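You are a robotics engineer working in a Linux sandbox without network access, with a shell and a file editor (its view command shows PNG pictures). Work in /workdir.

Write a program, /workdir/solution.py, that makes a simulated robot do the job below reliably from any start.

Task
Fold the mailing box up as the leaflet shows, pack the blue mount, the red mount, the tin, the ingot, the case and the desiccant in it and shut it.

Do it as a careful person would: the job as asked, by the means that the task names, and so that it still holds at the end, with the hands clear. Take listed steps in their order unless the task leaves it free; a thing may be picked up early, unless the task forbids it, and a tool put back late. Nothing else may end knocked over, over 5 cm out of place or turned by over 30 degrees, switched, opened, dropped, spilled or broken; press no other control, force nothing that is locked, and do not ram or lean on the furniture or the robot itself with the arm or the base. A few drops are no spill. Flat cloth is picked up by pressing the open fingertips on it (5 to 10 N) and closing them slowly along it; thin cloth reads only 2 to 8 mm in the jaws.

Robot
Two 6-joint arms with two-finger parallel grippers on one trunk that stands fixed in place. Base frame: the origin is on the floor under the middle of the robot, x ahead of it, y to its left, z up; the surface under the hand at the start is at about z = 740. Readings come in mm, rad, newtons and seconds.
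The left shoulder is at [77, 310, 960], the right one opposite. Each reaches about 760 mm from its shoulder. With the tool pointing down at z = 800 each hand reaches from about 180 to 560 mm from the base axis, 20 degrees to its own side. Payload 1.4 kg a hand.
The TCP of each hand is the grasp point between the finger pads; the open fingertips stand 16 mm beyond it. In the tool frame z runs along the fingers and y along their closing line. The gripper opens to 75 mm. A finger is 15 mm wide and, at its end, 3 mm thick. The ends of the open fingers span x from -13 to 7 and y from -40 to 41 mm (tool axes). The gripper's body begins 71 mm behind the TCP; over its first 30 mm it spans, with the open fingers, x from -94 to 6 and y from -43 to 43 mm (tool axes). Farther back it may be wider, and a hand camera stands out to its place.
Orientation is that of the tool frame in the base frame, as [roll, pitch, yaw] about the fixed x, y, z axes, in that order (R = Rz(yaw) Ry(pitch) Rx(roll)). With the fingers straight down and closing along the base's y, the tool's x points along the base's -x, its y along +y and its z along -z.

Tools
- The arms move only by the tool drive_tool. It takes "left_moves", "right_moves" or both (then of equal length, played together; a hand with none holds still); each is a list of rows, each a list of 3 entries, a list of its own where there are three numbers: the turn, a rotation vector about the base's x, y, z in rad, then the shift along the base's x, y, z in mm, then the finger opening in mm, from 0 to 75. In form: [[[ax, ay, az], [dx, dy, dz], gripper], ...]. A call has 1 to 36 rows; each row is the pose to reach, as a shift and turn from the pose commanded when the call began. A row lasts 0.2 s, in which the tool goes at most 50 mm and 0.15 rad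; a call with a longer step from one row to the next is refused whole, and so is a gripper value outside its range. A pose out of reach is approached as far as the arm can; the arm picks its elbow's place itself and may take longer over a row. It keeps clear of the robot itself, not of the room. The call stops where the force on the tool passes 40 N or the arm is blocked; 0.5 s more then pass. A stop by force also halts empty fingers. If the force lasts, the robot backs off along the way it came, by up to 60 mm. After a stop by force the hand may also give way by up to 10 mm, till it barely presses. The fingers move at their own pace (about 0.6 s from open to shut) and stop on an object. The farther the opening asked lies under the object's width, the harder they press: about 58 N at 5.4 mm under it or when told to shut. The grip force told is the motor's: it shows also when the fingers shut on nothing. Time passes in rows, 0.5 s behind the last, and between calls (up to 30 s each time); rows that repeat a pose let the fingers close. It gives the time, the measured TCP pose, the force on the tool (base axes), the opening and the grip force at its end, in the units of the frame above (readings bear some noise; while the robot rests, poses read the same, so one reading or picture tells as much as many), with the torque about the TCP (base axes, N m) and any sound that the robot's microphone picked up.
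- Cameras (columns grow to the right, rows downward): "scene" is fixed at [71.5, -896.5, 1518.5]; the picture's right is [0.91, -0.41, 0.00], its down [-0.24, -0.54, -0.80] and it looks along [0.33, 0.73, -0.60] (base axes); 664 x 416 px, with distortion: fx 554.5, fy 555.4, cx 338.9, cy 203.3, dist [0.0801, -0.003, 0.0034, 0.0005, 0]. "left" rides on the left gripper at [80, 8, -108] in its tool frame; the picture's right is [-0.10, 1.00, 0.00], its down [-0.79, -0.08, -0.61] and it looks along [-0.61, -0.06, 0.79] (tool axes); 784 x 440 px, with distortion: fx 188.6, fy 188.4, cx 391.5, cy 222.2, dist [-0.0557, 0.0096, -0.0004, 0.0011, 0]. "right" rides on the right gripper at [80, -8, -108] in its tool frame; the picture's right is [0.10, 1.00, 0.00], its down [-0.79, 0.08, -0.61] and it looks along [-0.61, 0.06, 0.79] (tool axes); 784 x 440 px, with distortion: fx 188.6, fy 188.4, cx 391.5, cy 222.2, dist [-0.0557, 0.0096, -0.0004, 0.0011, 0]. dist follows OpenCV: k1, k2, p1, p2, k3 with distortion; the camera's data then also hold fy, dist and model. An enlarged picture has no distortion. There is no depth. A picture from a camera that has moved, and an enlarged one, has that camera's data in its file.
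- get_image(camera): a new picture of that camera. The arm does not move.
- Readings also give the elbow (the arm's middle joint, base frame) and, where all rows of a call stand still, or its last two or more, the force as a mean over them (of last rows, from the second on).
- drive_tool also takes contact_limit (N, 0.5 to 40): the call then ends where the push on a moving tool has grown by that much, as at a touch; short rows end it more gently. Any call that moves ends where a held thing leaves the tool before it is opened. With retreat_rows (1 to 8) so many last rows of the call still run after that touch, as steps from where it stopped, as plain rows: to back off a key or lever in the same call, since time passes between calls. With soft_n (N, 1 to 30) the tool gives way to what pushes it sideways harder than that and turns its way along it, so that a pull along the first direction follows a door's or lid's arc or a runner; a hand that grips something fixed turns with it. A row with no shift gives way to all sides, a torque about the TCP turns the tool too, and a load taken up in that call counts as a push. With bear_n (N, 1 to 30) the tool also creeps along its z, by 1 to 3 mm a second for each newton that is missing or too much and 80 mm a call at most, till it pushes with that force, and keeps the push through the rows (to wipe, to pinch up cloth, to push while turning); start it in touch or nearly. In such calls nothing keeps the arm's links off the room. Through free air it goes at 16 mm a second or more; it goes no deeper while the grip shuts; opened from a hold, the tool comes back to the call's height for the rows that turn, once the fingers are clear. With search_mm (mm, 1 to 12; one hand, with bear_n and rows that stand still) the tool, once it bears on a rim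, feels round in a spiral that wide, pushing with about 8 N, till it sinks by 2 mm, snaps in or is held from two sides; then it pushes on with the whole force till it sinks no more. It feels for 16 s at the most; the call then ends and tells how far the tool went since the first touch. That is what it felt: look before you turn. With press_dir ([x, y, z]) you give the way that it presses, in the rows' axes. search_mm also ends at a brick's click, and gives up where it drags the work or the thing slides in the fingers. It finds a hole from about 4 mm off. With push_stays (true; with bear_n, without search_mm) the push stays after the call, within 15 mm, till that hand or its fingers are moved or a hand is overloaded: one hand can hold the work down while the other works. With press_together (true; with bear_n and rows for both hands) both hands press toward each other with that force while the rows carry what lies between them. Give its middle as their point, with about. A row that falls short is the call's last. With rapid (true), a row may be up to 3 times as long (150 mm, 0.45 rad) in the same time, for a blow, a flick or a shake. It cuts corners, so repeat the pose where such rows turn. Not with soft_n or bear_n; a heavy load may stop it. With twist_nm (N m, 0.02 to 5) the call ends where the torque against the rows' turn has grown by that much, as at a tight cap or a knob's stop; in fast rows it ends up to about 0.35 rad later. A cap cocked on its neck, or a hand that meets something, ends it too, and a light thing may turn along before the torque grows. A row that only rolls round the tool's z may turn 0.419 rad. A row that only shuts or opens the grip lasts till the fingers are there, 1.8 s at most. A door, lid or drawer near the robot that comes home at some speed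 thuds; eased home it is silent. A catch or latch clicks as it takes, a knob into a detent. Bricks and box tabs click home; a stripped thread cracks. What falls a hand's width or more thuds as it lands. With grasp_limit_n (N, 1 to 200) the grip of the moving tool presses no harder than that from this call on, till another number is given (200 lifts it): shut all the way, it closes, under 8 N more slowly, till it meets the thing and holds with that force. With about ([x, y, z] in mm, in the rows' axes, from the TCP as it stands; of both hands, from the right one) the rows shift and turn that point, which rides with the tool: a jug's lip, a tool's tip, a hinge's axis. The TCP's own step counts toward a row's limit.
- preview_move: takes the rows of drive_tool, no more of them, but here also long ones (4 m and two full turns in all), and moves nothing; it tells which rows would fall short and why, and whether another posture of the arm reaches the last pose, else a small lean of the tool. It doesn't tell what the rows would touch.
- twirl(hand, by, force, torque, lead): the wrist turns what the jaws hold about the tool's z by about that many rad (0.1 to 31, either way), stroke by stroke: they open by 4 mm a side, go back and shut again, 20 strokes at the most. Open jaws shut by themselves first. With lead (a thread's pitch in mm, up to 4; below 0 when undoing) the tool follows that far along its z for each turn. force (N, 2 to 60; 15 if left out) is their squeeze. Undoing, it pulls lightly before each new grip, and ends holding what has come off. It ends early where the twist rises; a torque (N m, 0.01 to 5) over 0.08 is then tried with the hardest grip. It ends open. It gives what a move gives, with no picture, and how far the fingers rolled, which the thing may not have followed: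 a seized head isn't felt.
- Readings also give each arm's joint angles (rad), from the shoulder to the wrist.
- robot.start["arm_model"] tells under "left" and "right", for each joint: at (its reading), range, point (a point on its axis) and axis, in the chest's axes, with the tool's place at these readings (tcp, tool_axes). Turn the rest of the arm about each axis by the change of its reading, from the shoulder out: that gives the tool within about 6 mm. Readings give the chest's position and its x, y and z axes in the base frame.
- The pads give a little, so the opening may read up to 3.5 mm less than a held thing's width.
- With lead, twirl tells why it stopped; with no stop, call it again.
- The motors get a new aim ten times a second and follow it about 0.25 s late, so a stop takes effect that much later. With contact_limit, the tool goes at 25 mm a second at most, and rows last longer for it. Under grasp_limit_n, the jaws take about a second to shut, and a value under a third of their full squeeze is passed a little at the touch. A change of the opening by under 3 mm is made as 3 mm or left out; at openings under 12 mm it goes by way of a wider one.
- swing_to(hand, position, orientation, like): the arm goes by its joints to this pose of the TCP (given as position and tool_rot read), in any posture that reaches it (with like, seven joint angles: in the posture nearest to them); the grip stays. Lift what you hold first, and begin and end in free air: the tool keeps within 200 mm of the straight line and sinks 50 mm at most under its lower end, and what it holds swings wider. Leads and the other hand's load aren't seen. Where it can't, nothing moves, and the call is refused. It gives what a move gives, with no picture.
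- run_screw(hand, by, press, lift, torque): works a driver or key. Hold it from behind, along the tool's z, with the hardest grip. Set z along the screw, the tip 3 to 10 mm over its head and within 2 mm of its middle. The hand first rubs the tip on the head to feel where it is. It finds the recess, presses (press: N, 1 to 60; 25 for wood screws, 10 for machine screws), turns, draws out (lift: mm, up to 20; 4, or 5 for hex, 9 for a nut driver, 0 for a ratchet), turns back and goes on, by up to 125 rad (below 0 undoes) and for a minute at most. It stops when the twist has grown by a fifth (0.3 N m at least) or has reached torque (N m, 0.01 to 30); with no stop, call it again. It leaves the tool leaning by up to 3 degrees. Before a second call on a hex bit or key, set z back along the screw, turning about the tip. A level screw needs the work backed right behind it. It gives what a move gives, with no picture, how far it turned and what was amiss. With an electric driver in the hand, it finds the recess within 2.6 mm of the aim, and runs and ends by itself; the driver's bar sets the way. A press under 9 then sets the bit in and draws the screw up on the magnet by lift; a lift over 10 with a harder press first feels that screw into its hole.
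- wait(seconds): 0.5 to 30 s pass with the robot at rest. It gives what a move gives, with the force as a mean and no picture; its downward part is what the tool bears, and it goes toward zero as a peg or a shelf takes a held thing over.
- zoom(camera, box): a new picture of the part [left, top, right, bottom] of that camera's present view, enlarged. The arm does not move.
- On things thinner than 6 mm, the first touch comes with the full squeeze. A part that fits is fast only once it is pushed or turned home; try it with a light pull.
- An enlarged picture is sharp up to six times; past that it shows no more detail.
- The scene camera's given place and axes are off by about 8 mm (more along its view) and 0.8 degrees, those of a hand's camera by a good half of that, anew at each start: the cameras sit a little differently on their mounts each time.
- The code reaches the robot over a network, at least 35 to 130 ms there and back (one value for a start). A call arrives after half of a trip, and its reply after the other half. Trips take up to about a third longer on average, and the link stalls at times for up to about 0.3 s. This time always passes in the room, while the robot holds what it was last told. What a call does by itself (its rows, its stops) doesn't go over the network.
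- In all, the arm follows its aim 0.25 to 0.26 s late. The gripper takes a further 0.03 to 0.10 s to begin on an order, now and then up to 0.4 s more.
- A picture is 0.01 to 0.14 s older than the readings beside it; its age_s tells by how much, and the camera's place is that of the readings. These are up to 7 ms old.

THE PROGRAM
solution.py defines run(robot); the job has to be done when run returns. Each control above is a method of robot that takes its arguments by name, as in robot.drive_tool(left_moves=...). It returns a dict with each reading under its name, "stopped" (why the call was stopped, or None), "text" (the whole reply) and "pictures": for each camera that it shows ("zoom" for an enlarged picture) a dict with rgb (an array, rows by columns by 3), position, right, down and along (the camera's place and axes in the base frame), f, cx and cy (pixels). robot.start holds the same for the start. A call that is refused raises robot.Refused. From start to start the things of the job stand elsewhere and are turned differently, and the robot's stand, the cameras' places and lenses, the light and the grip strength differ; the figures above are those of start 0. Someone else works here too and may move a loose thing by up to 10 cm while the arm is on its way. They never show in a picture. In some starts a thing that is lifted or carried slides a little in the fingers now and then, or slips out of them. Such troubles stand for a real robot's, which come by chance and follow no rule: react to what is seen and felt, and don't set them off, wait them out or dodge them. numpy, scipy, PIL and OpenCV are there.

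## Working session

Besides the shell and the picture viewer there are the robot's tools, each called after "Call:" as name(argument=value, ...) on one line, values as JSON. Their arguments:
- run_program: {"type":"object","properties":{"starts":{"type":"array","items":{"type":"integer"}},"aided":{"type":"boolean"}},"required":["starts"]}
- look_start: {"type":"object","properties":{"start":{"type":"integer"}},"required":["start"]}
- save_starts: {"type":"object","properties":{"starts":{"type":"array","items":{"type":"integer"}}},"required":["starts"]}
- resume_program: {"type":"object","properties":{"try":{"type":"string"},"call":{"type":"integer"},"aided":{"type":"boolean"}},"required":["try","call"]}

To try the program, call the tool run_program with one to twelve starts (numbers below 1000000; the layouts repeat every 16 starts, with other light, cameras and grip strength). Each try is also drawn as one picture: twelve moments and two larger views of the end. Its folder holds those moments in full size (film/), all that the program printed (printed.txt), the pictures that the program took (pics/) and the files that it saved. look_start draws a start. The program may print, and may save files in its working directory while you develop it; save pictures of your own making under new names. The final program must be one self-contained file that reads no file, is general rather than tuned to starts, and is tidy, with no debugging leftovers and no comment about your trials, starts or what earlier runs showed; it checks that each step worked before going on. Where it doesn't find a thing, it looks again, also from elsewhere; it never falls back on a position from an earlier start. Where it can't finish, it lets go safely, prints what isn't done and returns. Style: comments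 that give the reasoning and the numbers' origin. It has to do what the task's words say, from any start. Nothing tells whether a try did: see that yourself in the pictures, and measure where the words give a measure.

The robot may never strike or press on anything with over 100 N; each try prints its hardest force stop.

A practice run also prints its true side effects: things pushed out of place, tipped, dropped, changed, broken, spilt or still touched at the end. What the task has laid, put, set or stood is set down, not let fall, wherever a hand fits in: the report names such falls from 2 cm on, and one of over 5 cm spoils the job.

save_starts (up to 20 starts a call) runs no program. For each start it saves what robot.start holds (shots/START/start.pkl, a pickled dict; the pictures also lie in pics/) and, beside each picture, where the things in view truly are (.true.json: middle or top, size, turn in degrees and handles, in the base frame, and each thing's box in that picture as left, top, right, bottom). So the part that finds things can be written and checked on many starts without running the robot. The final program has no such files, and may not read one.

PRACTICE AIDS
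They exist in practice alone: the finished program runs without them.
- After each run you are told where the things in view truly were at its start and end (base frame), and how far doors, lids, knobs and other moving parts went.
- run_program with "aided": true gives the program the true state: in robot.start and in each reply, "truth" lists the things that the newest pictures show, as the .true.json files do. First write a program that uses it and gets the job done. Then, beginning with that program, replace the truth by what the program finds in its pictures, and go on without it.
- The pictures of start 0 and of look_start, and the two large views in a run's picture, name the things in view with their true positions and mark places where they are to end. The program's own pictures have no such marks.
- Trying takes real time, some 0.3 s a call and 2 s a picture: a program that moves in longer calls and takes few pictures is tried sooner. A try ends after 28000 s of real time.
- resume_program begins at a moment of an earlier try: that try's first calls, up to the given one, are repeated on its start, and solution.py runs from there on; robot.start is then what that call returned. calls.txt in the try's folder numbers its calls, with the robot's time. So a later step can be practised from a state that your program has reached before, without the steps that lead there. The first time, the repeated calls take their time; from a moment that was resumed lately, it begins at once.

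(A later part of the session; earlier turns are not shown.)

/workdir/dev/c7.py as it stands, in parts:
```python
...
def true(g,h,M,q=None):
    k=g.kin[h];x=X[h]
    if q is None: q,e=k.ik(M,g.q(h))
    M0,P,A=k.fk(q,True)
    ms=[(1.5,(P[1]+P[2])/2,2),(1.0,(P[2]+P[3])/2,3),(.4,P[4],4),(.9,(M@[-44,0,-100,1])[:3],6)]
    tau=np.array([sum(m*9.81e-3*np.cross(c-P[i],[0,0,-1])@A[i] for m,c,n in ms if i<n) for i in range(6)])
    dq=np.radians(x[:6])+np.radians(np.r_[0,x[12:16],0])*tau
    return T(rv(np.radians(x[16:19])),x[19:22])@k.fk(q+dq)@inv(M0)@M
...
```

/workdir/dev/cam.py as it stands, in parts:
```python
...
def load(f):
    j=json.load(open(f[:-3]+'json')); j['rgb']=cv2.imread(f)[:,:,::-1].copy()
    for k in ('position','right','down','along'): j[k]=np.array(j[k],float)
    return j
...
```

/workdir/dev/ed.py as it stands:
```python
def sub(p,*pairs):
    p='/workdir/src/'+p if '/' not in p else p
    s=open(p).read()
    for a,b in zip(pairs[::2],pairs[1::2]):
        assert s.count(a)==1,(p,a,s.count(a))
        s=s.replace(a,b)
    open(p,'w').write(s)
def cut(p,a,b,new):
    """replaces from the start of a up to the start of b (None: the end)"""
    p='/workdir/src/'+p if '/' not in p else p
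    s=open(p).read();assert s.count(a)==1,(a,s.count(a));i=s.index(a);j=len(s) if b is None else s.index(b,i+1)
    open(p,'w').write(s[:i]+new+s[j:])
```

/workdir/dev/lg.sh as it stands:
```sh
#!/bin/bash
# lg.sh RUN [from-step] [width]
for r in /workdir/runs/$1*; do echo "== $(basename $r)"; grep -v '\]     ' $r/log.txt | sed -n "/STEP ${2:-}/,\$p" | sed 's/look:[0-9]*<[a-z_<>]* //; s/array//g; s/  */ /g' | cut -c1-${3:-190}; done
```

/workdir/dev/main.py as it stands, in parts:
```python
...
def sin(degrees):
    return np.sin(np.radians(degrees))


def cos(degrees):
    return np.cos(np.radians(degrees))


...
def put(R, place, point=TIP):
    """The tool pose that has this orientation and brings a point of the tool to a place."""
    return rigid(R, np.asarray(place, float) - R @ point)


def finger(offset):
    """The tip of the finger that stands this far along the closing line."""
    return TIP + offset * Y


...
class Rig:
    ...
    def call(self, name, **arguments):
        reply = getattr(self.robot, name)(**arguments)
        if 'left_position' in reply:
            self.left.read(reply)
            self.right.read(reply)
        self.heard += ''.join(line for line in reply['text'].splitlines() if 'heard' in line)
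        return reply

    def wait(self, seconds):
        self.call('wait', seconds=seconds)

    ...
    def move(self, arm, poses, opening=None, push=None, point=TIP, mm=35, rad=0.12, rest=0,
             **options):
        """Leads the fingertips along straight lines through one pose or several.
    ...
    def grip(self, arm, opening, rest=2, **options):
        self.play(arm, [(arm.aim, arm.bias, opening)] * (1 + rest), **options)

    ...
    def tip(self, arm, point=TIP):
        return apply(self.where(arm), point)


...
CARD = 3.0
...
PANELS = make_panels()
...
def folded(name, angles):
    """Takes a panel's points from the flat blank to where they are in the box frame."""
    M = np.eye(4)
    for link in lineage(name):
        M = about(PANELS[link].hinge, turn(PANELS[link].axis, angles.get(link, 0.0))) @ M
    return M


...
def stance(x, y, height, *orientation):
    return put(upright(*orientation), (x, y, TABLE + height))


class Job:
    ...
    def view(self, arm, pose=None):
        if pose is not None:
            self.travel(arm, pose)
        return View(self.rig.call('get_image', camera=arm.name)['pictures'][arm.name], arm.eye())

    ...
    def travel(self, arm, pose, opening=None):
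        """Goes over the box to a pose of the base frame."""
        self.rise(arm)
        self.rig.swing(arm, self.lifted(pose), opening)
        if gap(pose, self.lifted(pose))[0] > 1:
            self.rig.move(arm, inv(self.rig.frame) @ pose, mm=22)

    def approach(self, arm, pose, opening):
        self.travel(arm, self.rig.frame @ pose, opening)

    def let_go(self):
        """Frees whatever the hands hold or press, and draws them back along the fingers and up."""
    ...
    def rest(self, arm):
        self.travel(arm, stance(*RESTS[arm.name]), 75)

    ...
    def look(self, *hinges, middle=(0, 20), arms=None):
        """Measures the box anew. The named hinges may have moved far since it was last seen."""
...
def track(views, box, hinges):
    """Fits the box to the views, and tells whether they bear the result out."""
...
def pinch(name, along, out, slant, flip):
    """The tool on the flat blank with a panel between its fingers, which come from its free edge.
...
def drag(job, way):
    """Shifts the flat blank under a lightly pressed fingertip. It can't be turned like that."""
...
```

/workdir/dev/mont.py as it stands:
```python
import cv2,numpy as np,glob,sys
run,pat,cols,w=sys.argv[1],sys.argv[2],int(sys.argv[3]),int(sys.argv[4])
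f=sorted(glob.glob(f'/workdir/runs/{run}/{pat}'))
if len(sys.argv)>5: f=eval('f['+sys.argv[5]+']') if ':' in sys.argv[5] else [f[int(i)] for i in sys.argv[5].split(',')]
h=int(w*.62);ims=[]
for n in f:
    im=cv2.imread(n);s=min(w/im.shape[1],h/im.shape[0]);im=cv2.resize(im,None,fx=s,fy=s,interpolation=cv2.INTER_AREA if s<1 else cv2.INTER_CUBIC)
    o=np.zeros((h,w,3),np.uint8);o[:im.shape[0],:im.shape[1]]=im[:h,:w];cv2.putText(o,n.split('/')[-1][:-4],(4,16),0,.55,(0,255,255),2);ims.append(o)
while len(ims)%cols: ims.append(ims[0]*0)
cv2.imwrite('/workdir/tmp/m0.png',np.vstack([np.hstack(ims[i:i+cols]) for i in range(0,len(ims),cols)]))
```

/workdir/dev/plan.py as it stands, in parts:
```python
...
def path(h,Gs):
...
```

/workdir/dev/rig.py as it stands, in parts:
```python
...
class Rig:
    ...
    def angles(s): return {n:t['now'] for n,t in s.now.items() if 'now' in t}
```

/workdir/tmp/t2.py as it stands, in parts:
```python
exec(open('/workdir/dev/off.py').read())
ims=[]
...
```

```bash
cd /workdir && python3 - <<'E'
import json,glob
for k in range(16):
    t={}
    for f in glob.glob(f'/workdir/shots/{k}/pics/*.true.json')+glob.glob(f'/workdir/shots/{k}/*.true.json'):
        d=json.load(open(f))
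        for x in (d if isinstance(d,list) else d.get('things',[])): t[x['name']]=x
    b=t.get('mailing box');print(k,b and [int(v) for v in (*b['centre'][:2],b['yaw'])],end='; ')
E
cat > dev/bench.py <<'E'
from main import *
import main
def snap(job,tag):
    r=job.rig.call('zoom',camera='left',box=[312,205,472,295]);t={t['name']:t for t in r.get('truth',[])}
    main.say('SNAP',tag,'o',job.left.width,{n[12:]:x['now'] for n,x in t.items() if abs(x.get('now',0))>.7})
def fork2(job,name,along,flip,N=14,sq=5,l0=-3.5,top=30,rad=.05,pics=False,shut=50):
    rig, arm, panel = job.rig, job.left, PANELS[name]
    angle = max(job.box.angles[name], 0)
    def R(lean): return (folded(name, {name: 90 + lean}) @ pinch(name, 0, 0, 0, flip))[:3, :3]
    s=np.sign(R(0)[:,1]@panel.out)
    edge=panel.hinge*(1,1,0)+along*panel.along+panel.length*cos(angle)*panel.out
    outer=finger(s*37.5)
    job.approach(arm,put(R(-9),edge+7*panel.out+(15+panel.length*sin(angle))*Z,outer),75)
    rig.move(arm,[put(R(-9),edge+7*panel.out,outer),put(R(-9),edge-5*panel.out,outer)],push=[-2*Z,-2*Z-1.5*panel.out],point=outer,mm=8)
    if pics: snap(job,'touch')
    at=rig.tip(arm,outer);pivot=edge+((at-edge)@panel.out-75)*panel.out+CARD*Z
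    inner=finger(-s*37.5)
    rig.move(arm,[put(R(l0),pivot,inner)]*2,push=[-3*Z,-N*Z],point=inner,mm=8,rad=.04)
    if pics: snap(job,'press')
    rig.grip(arm,shut,1,grasp_limit_n=sq)
    if pics: snap(job,'squeeze')
    inner=finger(-s*arm.width/2);w0=arm.width
    if pics:
        for l in (1,6):
            rig.move(arm,put(R(l),pivot,inner),push=-N*Z,point=inner,rad=rad);snap(job,l)
    rig.move(arm,put(R(top),pivot,inner),push=-N*Z,point=inner,rad=rad);w1=arm.width
    rig.wait(2)
    if pics: snap(job,'top')
    w=arm.width;inner=finger(-s*w/2)
    rig.move(arm,put(R(top),pivot,inner),push=-3*Z,point=inner)
    rig.move(arm,put(R(top/2),pivot+3*Z,finger(-s*37.5)),75,grasp_limit_n=200)
    rig.move(arm,put(R(top/2),pivot+50*Z,finger(-s*37.5)))
    main.say('FORK2',name,N,sq,l0,'w',w0,w1,w)
def place(job):
    job.look()
    for _ in range(5):
        d=np.array([405,187,0])-job.box.place*(1,1,0)
        if np.linalg.norm(d)<14: break
        drag(job,d*1.3);job.look()
def trial(*L):
    def bench(job):
        for name,flip,kw in L:
            try: fork2(job,name,10,flip,**kw)
            except Failed:
                job.let_go();resync(job.rig,job.left)
            job.look(name,middle=(0,20 if 'side' in name else 200))
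    return bench
def resync(rig,arm):
    M=arm.command
    r=rig.call('swing_to',hand=arm.name,position=M[:3,3].tolist(),orientation=Rotation.from_matrix(M[:3,:3]).as_euler('xyz').tolist())
    main.say('RESYNC',arm.reading[:3,3]-M[:3,3],r['text'][-200:])
E
cat > dev/cfg.py <<'E'
FILM=[]
TOL=2
NEXT='fold_far_side'
def steps(m,S,first):
    import bench
    return [m.gauge,bench.place]
E
```

```text
0 [472, 135, -4]; 1 [362, 145, 48]; 2 [363, 121, -15]; 3 [440, 158, 25]; 4 [419, 184, -2]; 5 [380, 240, 16]; 6 [342, 243, -33]; 7 [468, 92, -3]; 8 [442, 260, 6]; 9 [374, 107, 7]; 10 [409, 154, 24]; 11 [486, 104, 12]; 12 [432, 135, 17]; 13 [478, 179, 16]; 14 [496, 235, -31]; 15 [448, 135, -10]; 
```

Call:
run_program(starts=[7], aided=true)

```text
start 7: the program ran to its end; ended at 102 s after 67 calls; force stops 0; side effects: none; picture: runs/064_start7/film.png
truly, at the start (base frame, mm): mailing box middle [468.0, 92.0, 741.0], turned -3.0 degrees; blue mount middle [373.0, -186.0, 749.0], turned -61.0 degrees; mailing box inside top [468.0, 94.0, 743.0], turned -3.0 degrees; red mount middle [502.0, -272.0, 749.0], turned -158.0 degrees; tin middle [481.0, -377.0, 750.0], turned 49.0 degrees; ingot middle [696.0, -197.0, 748.0], turned -62.0 degrees; case middle [607.0, -236.0, 749.0], turned 175.0 degrees; desiccant middle [401.0, -302.0, 751.0], turned 25.0 degrees; mailing box left front ear middle [342.0, -14.0, 741.0], turned to -0.0 degrees (shut 90.0, open 0.0); mailing box left side middle [348.0, 99.0, 741.0], turned to 0.0 degrees (shut 90.0, open 0.0); mailing box left back ear middle [354.0, 209.0, 741.0], turned to 0.0 degrees (shut 90.0, open 0.0); mailing box front wall middle [463.0, -18.0, 741.0], turned to -0.0 degrees (shut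 90.0, open 0.0); mailing box wall top middle [461.0, -45.0, 741.0], turned to -0.0 degrees (shut 90.0, open 0.0); mailing box inner wall middle [460.0, -72.0, 741.0], turned to 0.0 degrees (shut 90.0, open 0.0); mailing box back wall middle [474.0, 203.0, 741.0], turned to -0.0 degrees (shut 90.0, open 0.0); mailing box left lid wing middle [369.0, 317.0, 741.0], turned to 0.0 degrees (shut 90.0, open 0.0)
truly, at the end (base frame, mm): mailing box middle [398.0, 178.0, 741.0], turned -7.0 degrees; blue mount middle [373.0, -186.0, 749.0], turned -61.0 degrees; mailing box inside top [398.0, 180.0, 743.0], turned -7.0 degrees; red mount middle [502.0, -272.0, 749.0], turned -158.0 degrees; tin middle [481.0, -377.0, 750.0], turned 49.0 degrees; ingot middle [696.0, -197.0, 748.0], turned -62.0 degrees; case middle [607.0, -236.0, 749.0], turned 175.0 degrees; desiccant middle [401.0, -302.0, 751.0], turned 25.0 degrees; mailing box back wall middle [412.0, 288.0, 741.0], turned to -0.0 degrees (shut 90.0, open 0.0); mailing box right side middle [518.0, 163.0, 742.0], turned to 0.1 degrees (shut 90.0, open 0.0); mailing box right back ear middle [532.0, 272.0, 742.0], turned to 0.2 degrees (shut 90.0, open 0.0); mailing box front wall middle [384.0, 68.0, 742.0], turned to 0.1 degrees (shut 90.0, open 0.0); mailing box left side middle [279.0, 193.0, 742.0], turned to 0.1 degrees (shut 90.0, open 0.0); mailing box right front ear middle [504.0, 51.0, 742.0], turned to 0.0 degrees (shut 90.0, open 0.0); mailing box left back ear middle [293.0, 302.0, 742.0], turned to 0.1 degrees (shut 90.0, open 0.0); mailing box lid middle [425.0, 392.0, 741.0], turned to 0.0 degrees (shut 90.0, open 0.0)
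truly, parts that move: mailing box left front ear turns from 90 (shut) to 0 (open) degrees: -0 at the start, -0 to -0 on the way, 0 at the end; mailing box left side turns from 90 (shut) to 0 (open) degrees: 0 at the start, 0 to 0.1 on the way, 0.1 at the end; mailing box left back ear turns from 90 (shut) to 0 (open) degrees: 0 at the start, 0 to 0.1 on the way, 0.1 at the end; mailing box front wall turns from 90 (shut) to 0 (open) degrees: -0 at the start, -0 to 0.1 on the way, 0.1 at the end; mailing box wall top turns from 90 (shut) to 0 (open) degrees: -0 at the start, -0 to -0 on the way, 0 at the end; mailing box inner wall turns from 90 (shut) to 0 (open) degrees: 0 at the start, 0 to 0 on the way, 0 at the end; mailing box back wall turns from 90 (shut) to 0 (open) degrees: -0 at the start, -0 to -0 on the way, -0 at the end; mailing box left lid wing turns from 90 (shut) to 0 (open) degrees: 0 at the start, 0 to 0 on the way, 0 at the end
```

```bash
cd /workdir && dev/lg.sh 064 place; ls runs/064*/ck*
cat > dev/cfg.py <<'E'
FILM=[]
TOL=2
NEXT='fold_far_side'
def steps(m,S,first):
    import bench
    return [bench.trial(('far side',-1,dict(pics=True)),('near side',1,dict(pics=True)),('far wing',1,dict(N=10,sq=3)),('near wing',-1,dict(N=20,sq=8)))]
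E
```

```text
== 064_start7
[51 81s] STEP place cpu 6
[53 82s] LOOK look:875 True [479.3 88.5 -2.9] moved [ 7.7 -4.7 0.3] err [11.3 -3.5 0.1] ev [208. 208.] {} 0.0s
[60 93s] LOOK look:875 True [417.6 156. -7. ] moved [ 34.9 -60.5 -4.1] err [10.6 -3. 0. ] ev [252. 253.] {} 0.3s
[67 102s] LOOK look:875 True [407.7 178.5 -7.8] moved [ 6.5 -17.8 -0.8] err [ 9.7 0.5 -0.8] ev [217. 217.] {} 0.1s
[67 102s] STEP fold_far_side cpu 7
[67 102s] DONE
runs/064_start7/ck_fold_far_side_67_101.6.pkl
runs/064_start7/ck_gauge_0_0.0.pkl
runs/064_start7/ck_place_51_81.2.pkl
```

Call:
resume_program(try="064_start7", call=67, aided=true)

```text
start 7: the program ran to its end; ended at 199 s after 57 calls; force stops 0; side effects: none; picture: runs/065_start7/film.png
truly, at the start (base frame, mm): mailing box middle [468.0, 92.0, 741.0], turned -3.0 degrees; blue mount middle [373.0, -186.0, 749.0], turned -61.0 degrees; mailing box inside top [468.0, 94.0, 743.0], turned -3.0 degrees; red mount middle [502.0, -272.0, 749.0], turned -158.0 degrees; tin middle [481.0, -377.0, 750.0], turned 49.0 degrees; ingot middle [696.0, -197.0, 748.0], turned -62.0 degrees; case middle [607.0, -236.0, 749.0], turned 175.0 degrees; desiccant middle [401.0, -302.0, 751.0], turned 25.0 degrees; mailing box left front ear middle [342.0, -14.0, 741.0], turned to -0.0 degrees (shut 90.0, open 0.0); mailing box left side middle [348.0, 99.0, 741.0], turned to 0.0 degrees (shut 90.0, open 0.0); mailing box left back ear middle [354.0, 209.0, 741.0], turned to 0.0 degrees (shut 90.0, open 0.0); mailing box front wall middle [463.0, -18.0, 741.0], turned to -0.0 degrees (shut 90.0, open 0.0); mailing box wall top middle [461.0, -45.0, 741.0], turned to -0.0 degrees (shut 90.0, open 0.0); mailing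 box inner wall middle [460.0, -72.0, 741.0], turned to 0.0 degrees (shut 90.0, open 0.0); mailing box back wall middle [474.0, 203.0, 741.0], turned to -0.0 degrees (shut 90.0, open 0.0); mailing box left lid wing middle [369.0, 317.0, 741.0], turned to 0.0 degrees (shut 90.0, open 0.0)
truly, at the end (base frame, mm): mailing box middle [410.0, 175.0, 742.0], turned -8.0 degrees; blue mount middle [373.0, -186.0, 749.0], turned -61.0 degrees; mailing box inside top [411.0, 176.0, 743.0], turned -8.0 degrees; red mount middle [502.0, -272.0, 749.0], turned -158.0 degrees; tin middle [481.0, -377.0, 750.0], turned 49.0 degrees; ingot middle [696.0, -197.0, 748.0], turned -62.0 degrees; case middle [607.0, -236.0, 749.0], turned 175.0 degrees; desiccant middle [401.0, -302.0, 751.0], turned 25.0 degrees; mailing box lid middle [441.0, 389.0, 741.0], turned to 0.0 degrees (shut 90.0, open 0.0); mailing box right lid wing middle [551.0, 376.0, 742.0], turned to 0.1 degrees (shut 90.0, open 0.0); mailing box back wall middle [426.0, 284.0, 742.0], turned to -0.0 degrees (shut 90.0, open 0.0); mailing box lid flap middle [455.0, 489.0, 742.0], turned to 0.2 degrees (shut 90.0, open 0.0); mailing box right back ear middle [545.0, 267.0, 742.0], turned to 0.2 degrees (shut 90.0, open 0.0); mailing box left lid wing middle [332.0, 407.0, 742.0], turned to 0.5 degrees (shut 90.0, open 0.0); mailing box left back ear middle [307.0, 301.0, 742.0], turned to 0.1 degrees (shut 90.0, open 0.0); mailing box right side middle [530.0, 158.0, 742.0], turned to 0.2 degrees (shut 90.0, open 0.0)
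truly, parts that move: mailing box left front ear turns from 90 (shut) to 0 (open) degrees: -0 at the start, -0 to -0 on the way, 0 at the end; mailing box left side turns from 90 (shut) to 0 (open) degrees: 0 at the start, -0.2 to 6.8 on the way, 0.1 at the end; mailing box left back ear turns from 90 (shut) to 0 (open) degrees: 0 at the start, 0 to 0.1 on the way, 0.1 at the end; mailing box front wall turns from 90 (shut) to 0 (open) degrees: -0 at the start, -0 to 0.1 on the way, -0 at the end; mailing box wall top turns from 90 (shut) to 0 (open) degrees: -0 at the start, -0 to -0 on the way, 0 at the end; mailing box inner wall turns from 90 (shut) to 0 (open) degrees: 0 at the start, 0 to 0 on the way, 0 at the end; mailing box back wall turns from 90 (shut) to 0 (open) degrees: -0 at the start, -0.1 to 0.1 on the way, -0 at the end; mailing box left lid wing turns from 90 (shut) to 0 (open) degrees: 0 at the start, 0 to 0.5 on the way, 0.5 at the end
```

```bash
cd /workdir && sed -n '/FIT right/,/\[53 /p' runs/064*/log.txt | cut -c1-200; grep 'FIT left' runs/064*/log.txt | cut -c1-250;  sed 's/  */ /g' runs/065*/log.txt | cut -c1-170 | grep -v 'look:.* tip'; python3 dev/mont.py 065_start7 'pics/*zoom.png' 3 520
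```

```text
[49 78s] FIT right [2.9 2.7 2.8 3.9 2.  2.2 1.8 1.7 1.6 0.7 1. ] [-0.7  0.3  0.1  0.6 -2.4  2.7  0.   0.1  0.3  0.6 -0.4 -1.2 -0.  11.  -1.5 -2.2  0.1 -0.3 -0.1  3.4 -2.3  5.7] [477.5  89.9  -3.2]
[49 78s] ROOM 301.0 664.0 -132.0 0
[50 81s]     look:872<gauge l tip [518.2 113.8 926.5] lag [-0.3 -0.1  2.7] o 75.0 F [6.0, -1.8, 1.8] m 1 
[51 81s] LOOK look:875<gauge True [471.6  93.2  -3.3] moved [-5.9  3.3 -0.1] err [ 3.6  1.2 -0.3] ev [201. 201.] {} 0.0s
[51 81s] STEP place cpu 6
[52 82s]     look:872 l tip [ 41.   24.5 187.2] lag [-0.3 -1.1  2.3] o 75.0 F [9.2, -3.6, 3.0] m 1 
[53 82s] LOOK look:875 True [479.3  88.5  -2.9] moved [ 7.7 -4.7  0.3] err [11.3 -3.5  0.1] ev [208. 208.] {} 0.0s
[26 42s] FIT left [4.5 2.3 1.8 2.5 3.8 2.4 1.3 3.5 3.2 2.1 1.8 4.5] [-0.   0.2  0.6 -2.4 -0.3  0.1  0.   0.   0.7  0.8 -0.1 -1.7  0.   0.  -0.  -2.6 -0.5  0.5  0.2 -0.5  1.3 -0.4] [477.5  89.9  -3.2]
[67 102s] STEP bench cpu 0
[68 106s] l tip [116.8 13. 32.6] lag [1.9 3. 1.5] o 75.0 F [-14.1, 4.6, 0.9] m 1 
[69 107s] l tip [114.9 12.5 22.3] lag [-0.1 2.5 1.5] o 75.0 F [-5.3, 1.8, 0.7] m 3 
[70 109s] l tip [111.9 11.7 6.8] lag [9. 1.7 1. ] o 75.0 F [7.7, -1.9, 2.4] m 13 
[71 109s] SNAP touch o 75.0 {}
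[72 112s] l tip [114.1 12. 2.2] lag [2.5 2. 1.5] o 74.3 F [1.1, -0.7, 14.6] m 23 
[73 112s] SNAP press o 74.3 {}
[74 118s] l tip [116.8 11.4 1.6] lag [5.3 1.4 0.9] o 60.5 F [0.3, -0.4, 14.1] m 24 
[75 118s] SNAP squeeze o 60.5 {}
[76 119s] l tip [115.5 10.1 4.5] lag [11.1 0.1 1. ] o 60.4 F [10.5, -3.4, 11.2] m 35 
[77 119s] SNAP 1 o 60.4 {'right side': 7.0}
[78 120s] l tip [114.2 10.4 6.9] lag [10. 0.4 0.8] o 60.0 F [5.2, -2.4, 13.3] m 41 
[79 120s] SNAP 6 o 60.0 {'right side': 13.1}
[80 122s] l tip [104.2 10.8 15.2] lag [ 3.9 0.8 -2.9] o 48.6 F [5.9, -1.9, 8.9] m 42 
[82 125s] SNAP top o 48.6 {}
[83 126s] l tip [104.6 10.8 17.5] lag [9.4 0.8 2.3] o 49.1 F [0.1, 1.7, 0.7] m 42 
[84 128s] l tip [109.9 8. 15.3] lag [-0.4 -2. -0.3] o 75.0 F [-10.3, 3.6, 2.6] m 41 
[85 128s] l tip [109.9 8.9 59.3] lag [-0.5 -1.1 -3.4] o 75.0 F [-0.7, -0.7, -2.2] m 41 
[85 128s] FORK2 far side 14 5 -3.5 w 60.5 48.6 48.6
[87 132s] LOOK look:875 True [405.3 175.5 -8.1] moved [-2.4 -2.9 -0.3] err [ 9.3 -1.5 -0.1] ev [212. 212.] {'far side': (0, 0.2)} 0.2s
[88 136s] l tip [-114.5 10.3 30.1] lag [ 0.4 0.3 -0.8] o 75.0 F [5.2, -1.9, -2.1] m 33 
[89 137s] l tip [-113.7 8.9 21.7] lag [ 1.3 -1.1 0.8] o 75.0 F [-0.6, 0.7, 2.5] m 32 
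[90 139s] l tip [-95.5 5.3 6.8] lag [ 7.4 -4.7 0.9] o 75.0 F [-0.5, -1.4, 0.0] m 34 
[91 139s] SNAP touch o 75.0 {}
[92 141s] l tip [-101.1 7.9 -0.4] lag [-6.3 -2.1 -1.1] o 75.0 F [-0.2, -0.6, 17.2] m 41 
[93 141s] SNAP press o 75.0 {}
[94 147s] l tip [-98.9 8.5 -0.2] lag [-4.1 -1.5 -0.9] o 69.9 F [-1.5, -0.8, 13.4] m 41 
[95 147s] SNAP squeeze o 69.9 {}
[96 148s] l tip [-98.7 8.3 2.5] lag [-6.4 -1.7 -1.1] o 69.7 F [-4.1, 0.4, 14.1] m 46 
[97 148s] SNAP 1 o 69.7 {'left side': 6.8}
[98 151s] l tip [-92.1 7.8 4.2] lag [-0. -2.2 -2.5] o 51.9 F [-5.0, -0.2, 13.8] m 49 
[99 151s] SNAP 6 o 51.9 {}
[100 153s] l tip [-85.2 6.5 13.5] lag [ 2.5 -3.5 -7. ] o 48.3 F [-4.5, 1.1, 12.1] m 19 
[102 156s] SNAP top o 48.3 {}
[103 157s] l tip [-82.8 9.2 16.7] lag [-4.5 -0.8 1.6] o 48.8 F [-4.7, 1.4, 2.9] m 16 
[104 158s] l tip [-94.7 9.9 15.6] lag [-1.1 -0.1 -0.1] o 74.6 F [4.4, -1.2, -1.9] m 38 
[105 159s] l tip [-95. 9.5 61. ] lag [-1.4 -0.5 -1.7] o 74.6 F [-0.1, -0.4, -2.0] m 29 
[105 159s] FORK2 near side 14 5 -3.5 w 69.9 48.3 48.3
[107 163s] LOOK look:875 True [416.7 177.3 -7. ] moved [11.4 1.7 1.1] err [9.7 0.3 0. ] ev [217. 217.] {'near side': (1, 0.1)} 0.1s
[108 168s] l tip [ 92.8 218.3 34.4] lag [-0.6 -3.2 0.1] o 74.6 F [11.2, 1.7, -1.8] m 1 
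[108 168s] LETGO Failed("a pose is out of the left arm's reach") ['fork2:13', 'approach:843', 'travel:840', 'move:309']
[109 168s] film {} [407.0, 177.0, 741.0] -7.0
[110 168s] RESYNC [-0.3 -1.2 -1.3] ht_joint angles: [0.021, 0.14, 0.0, 1.74, 1.264, 1.602, -0.042]
right_elbow: [116.9, -298.9, 1221.0]
chest position: [-0.2, -0.1, 959.9]
chest axes: [[1.0, 0.0, 0.0], [0.0, 1.0, 0.0], [0.0, 0.0, 1.0]]
[112 172s] LOOK look:875 True [416. 176.3 -7. ] moved [-0.6 -1. -0. ] err [ 9. -0.7 0. ] ev [202. 202.] {'far wing': (-1, 0.0)} 0.2s
[113 175s] l tip [-103.2 224.4 28.3] lag [-0.5 -0.6 -2.4] o 74.6 F [4.1, 2.6, -1.1] m 48 
[114 176s] l tip [-101.2 225.9 22.5] lag [1.5 0.9 1.6] o 74.6 F [0.7, -1.3, 1.6] m 48 
[115 178s] l tip [-86.9 227.6 5.8] lag [ 3.7 2.6 -0. ] o 74.6 F [-6.3, -1.7, 3.4] m 49 
[116 181s] l tip [-89.3 230.2 -0.3] lag [-3. 5.2 -1.1] o 74.1 F [3.4, -0.9, 20.7] m 56 
[117 187s] l tip [-90.6 229.8 -0.3] lag [-4.3 4.8 -1.1] o 69.9 F [-0.9, -0.2, 20.8] m 56 
[118 190s] l tip [-74.8 231.1 13. ] lag [ 4.4 6.1 -7.4] o 48.3 F [-5.6, -0.5, 17.4] m 13 
[120 193s] l tip [-65.3 230.3 19. ] lag [4.5 5.3 4. ] o 49.1 F [-1.8, -1.0, 2.3] m 11 
[121 194s] l tip [-84. 224.6 14.2] lag [ 1.1 -0.4 -1.5] o 75.0 F [7.3, 2.1, -2.3] m 33 
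[122 196s] l tip [-87.3 223.5 59.9] lag [-2.2 -1.5 -2.8] o 75.0 F [1.1, -0.7, -1.8] m 25 
[122 196s] FORK2 near wing 20 8 -3.5 w 69.9 48.3 48.3
[124 199s] LOOK look:875 True [420. 174.3 -8.4] moved [ 4. -2. -1.4] err [10. -0.7 -0.4] ev [208. 208.] {'near wing': (1, 0.5)} 0.2s
[124 199s] STEP fold_far_side cpu 2
[124 199s] DONE
```

View /workdir/tmp/m0.png

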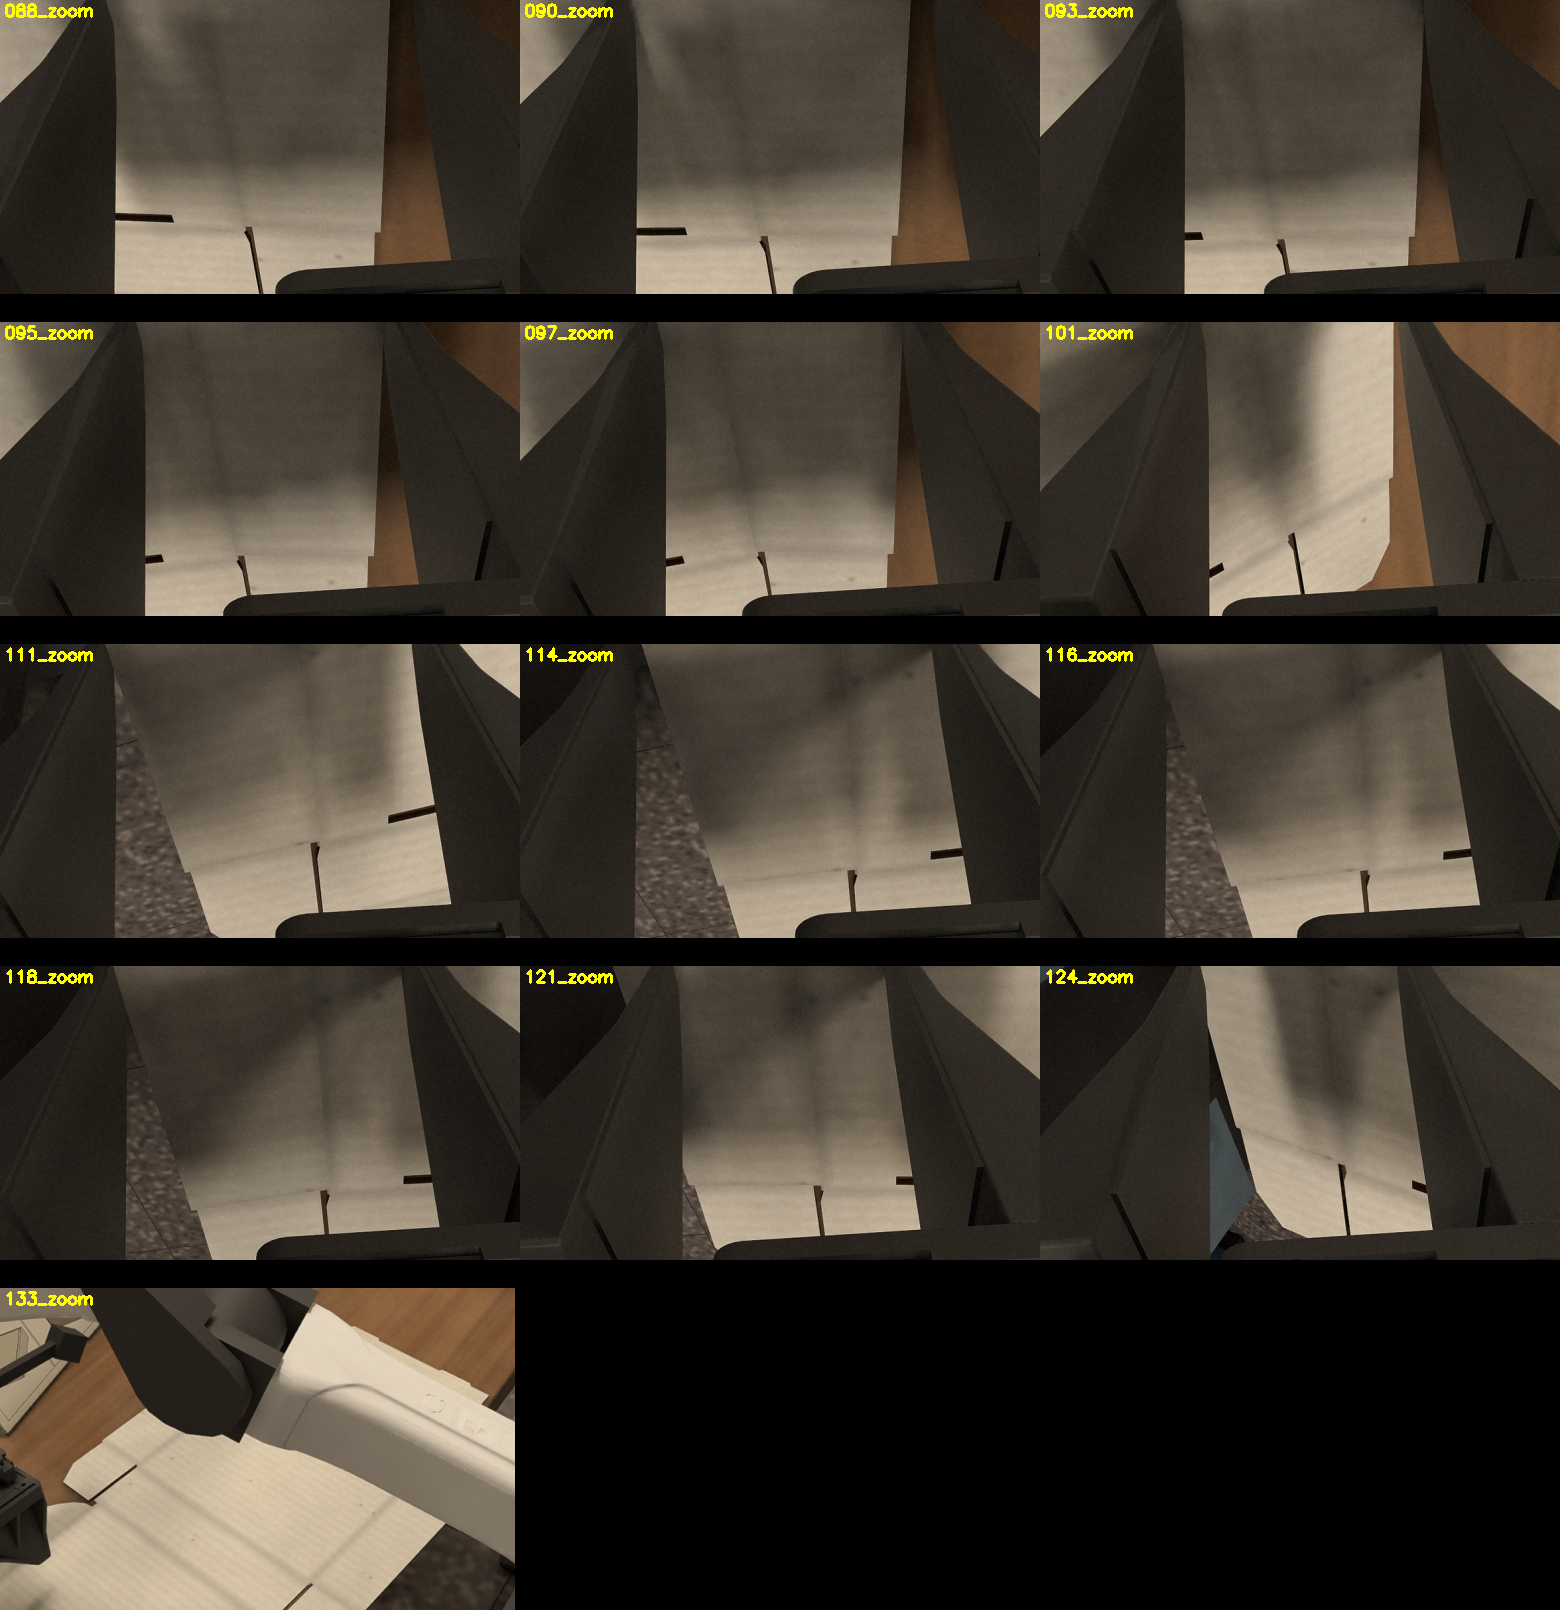

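```bash
cd /workdir && python3 - <<'E'
import sys;sys.path.insert(0,'/workdir/dev')
from ed import *
cut('/workdir/dev/bench.py','def fork2','def resync','''def fork2(job,name,along,flip,N=24,sq=10,P=0,l0=-4.5,top=30,rad=.08,shut=None,gap=4):
    rig, arm, panel = job.rig, job.left, PANELS[name]
    angle = max(job.box.angles[name], 0)
    def R(lean): return (folded(name, {name: 90 + lean}) @ pinch(name, 0, 0, 0, flip))[:3, :3]
    s=np.sign(R(0)[:,1]@panel.out);inner=finger(-s*37.5)
    pivot=panel.hinge+along*panel.along+(panel.length*cos(angle)+gap-75)*panel.out+1.5*Z
    job.approach(arm,put(R(l0),pivot+(15+panel.length*sin(angle))*Z,inner),75)
    F=-N*Z-P*panel.out
    rig.move(arm,[put(R(l0),pivot,inner)]*2,push=[-2*Z,-2*Z],point=inner,mm=8)
    rig.move(arm,put(R(l0),pivot-gap/2*panel.out,inner),push=F,point=inner,mm=10,rad=.04)
    shut=shut or panel.length-4
    rig.grip(arm,shut,0,grasp_limit_n=sq)
    inner=finger(-s*arm.width/2);w0=arm.width
    rig.move(arm,put(R(top),pivot,inner),push=F,point=inner,rad=rad);w1=arm.width
    rig.wait(2)
    w=arm.width;inner=finger(-s*w/2)
    rig.move(arm,put(R(top),pivot,inner),push=-8*Z,point=inner)
    rig.move(arm,put(R(top/2),pivot+3*Z,finger(-s*37.5)),75,grasp_limit_n=200)
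    rig.move(arm,put(R(top/2),pivot+50*Z,finger(-s*37.5)))
    main.say('FORK2',name,N,sq,P,l0,'w',w0,w1,w)
def goto(job,x,y=187):
    for _ in range(5):
        d=np.array([x,y,0])-job.box.place*(1,1,0)
        if np.linalg.norm(d)<18: break
        drag(job,d*1.2);job.look()
def twice(job):
    for p in ((400,150,185,180,8,180),(480,120,185,180,8,180),(380,260,150,230,8,180)):
        job.rest(job.left);job.travel(job.left,stance(*p))
        for k in range(2):
            v=job.view(job.left);b=Box(job.box.pose);track([v],b,[]);job.rig.wait(1)
def trial(*V):
    def bench(job):
        k=int(job.right.errors[0]*1000)%len(V) if not hasattr(job,'k') else job.k
        for i,(name,flip,x) in enumerate((('far side',-1,372),('far wing',1,355),('near side',1,425),('near wing',-1,425))):
            goto(job,x)
            try: fork2(job,name,10,flip,**V[(i+k)%len(V)])
            except Failed:
                job.let_go();resync(job.rig,job.left);main.say('FORK2',name,V[(i+k)%len(V)])
            job.look(name,middle=(0,20 if 'side' in name else 150))
    return bench
''')
sub('/workdir/dev/bench.py',",r['text'][-200:])",")")
E
cat > dev/cfg.py <<'E'
FILM=[]
TOL=2
NEXT='fold_far_side'
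def steps(m,S,first):
    import bench
    return [m.gauge,bench.twice,bench.trial(dict(N=24,sq=10,P=0),dict(N=24,sq=14,P=8),dict(N=24,sq=18,P=12),dict(N=18,sq=12,P=8))]
E
```

```text
(no output)
```

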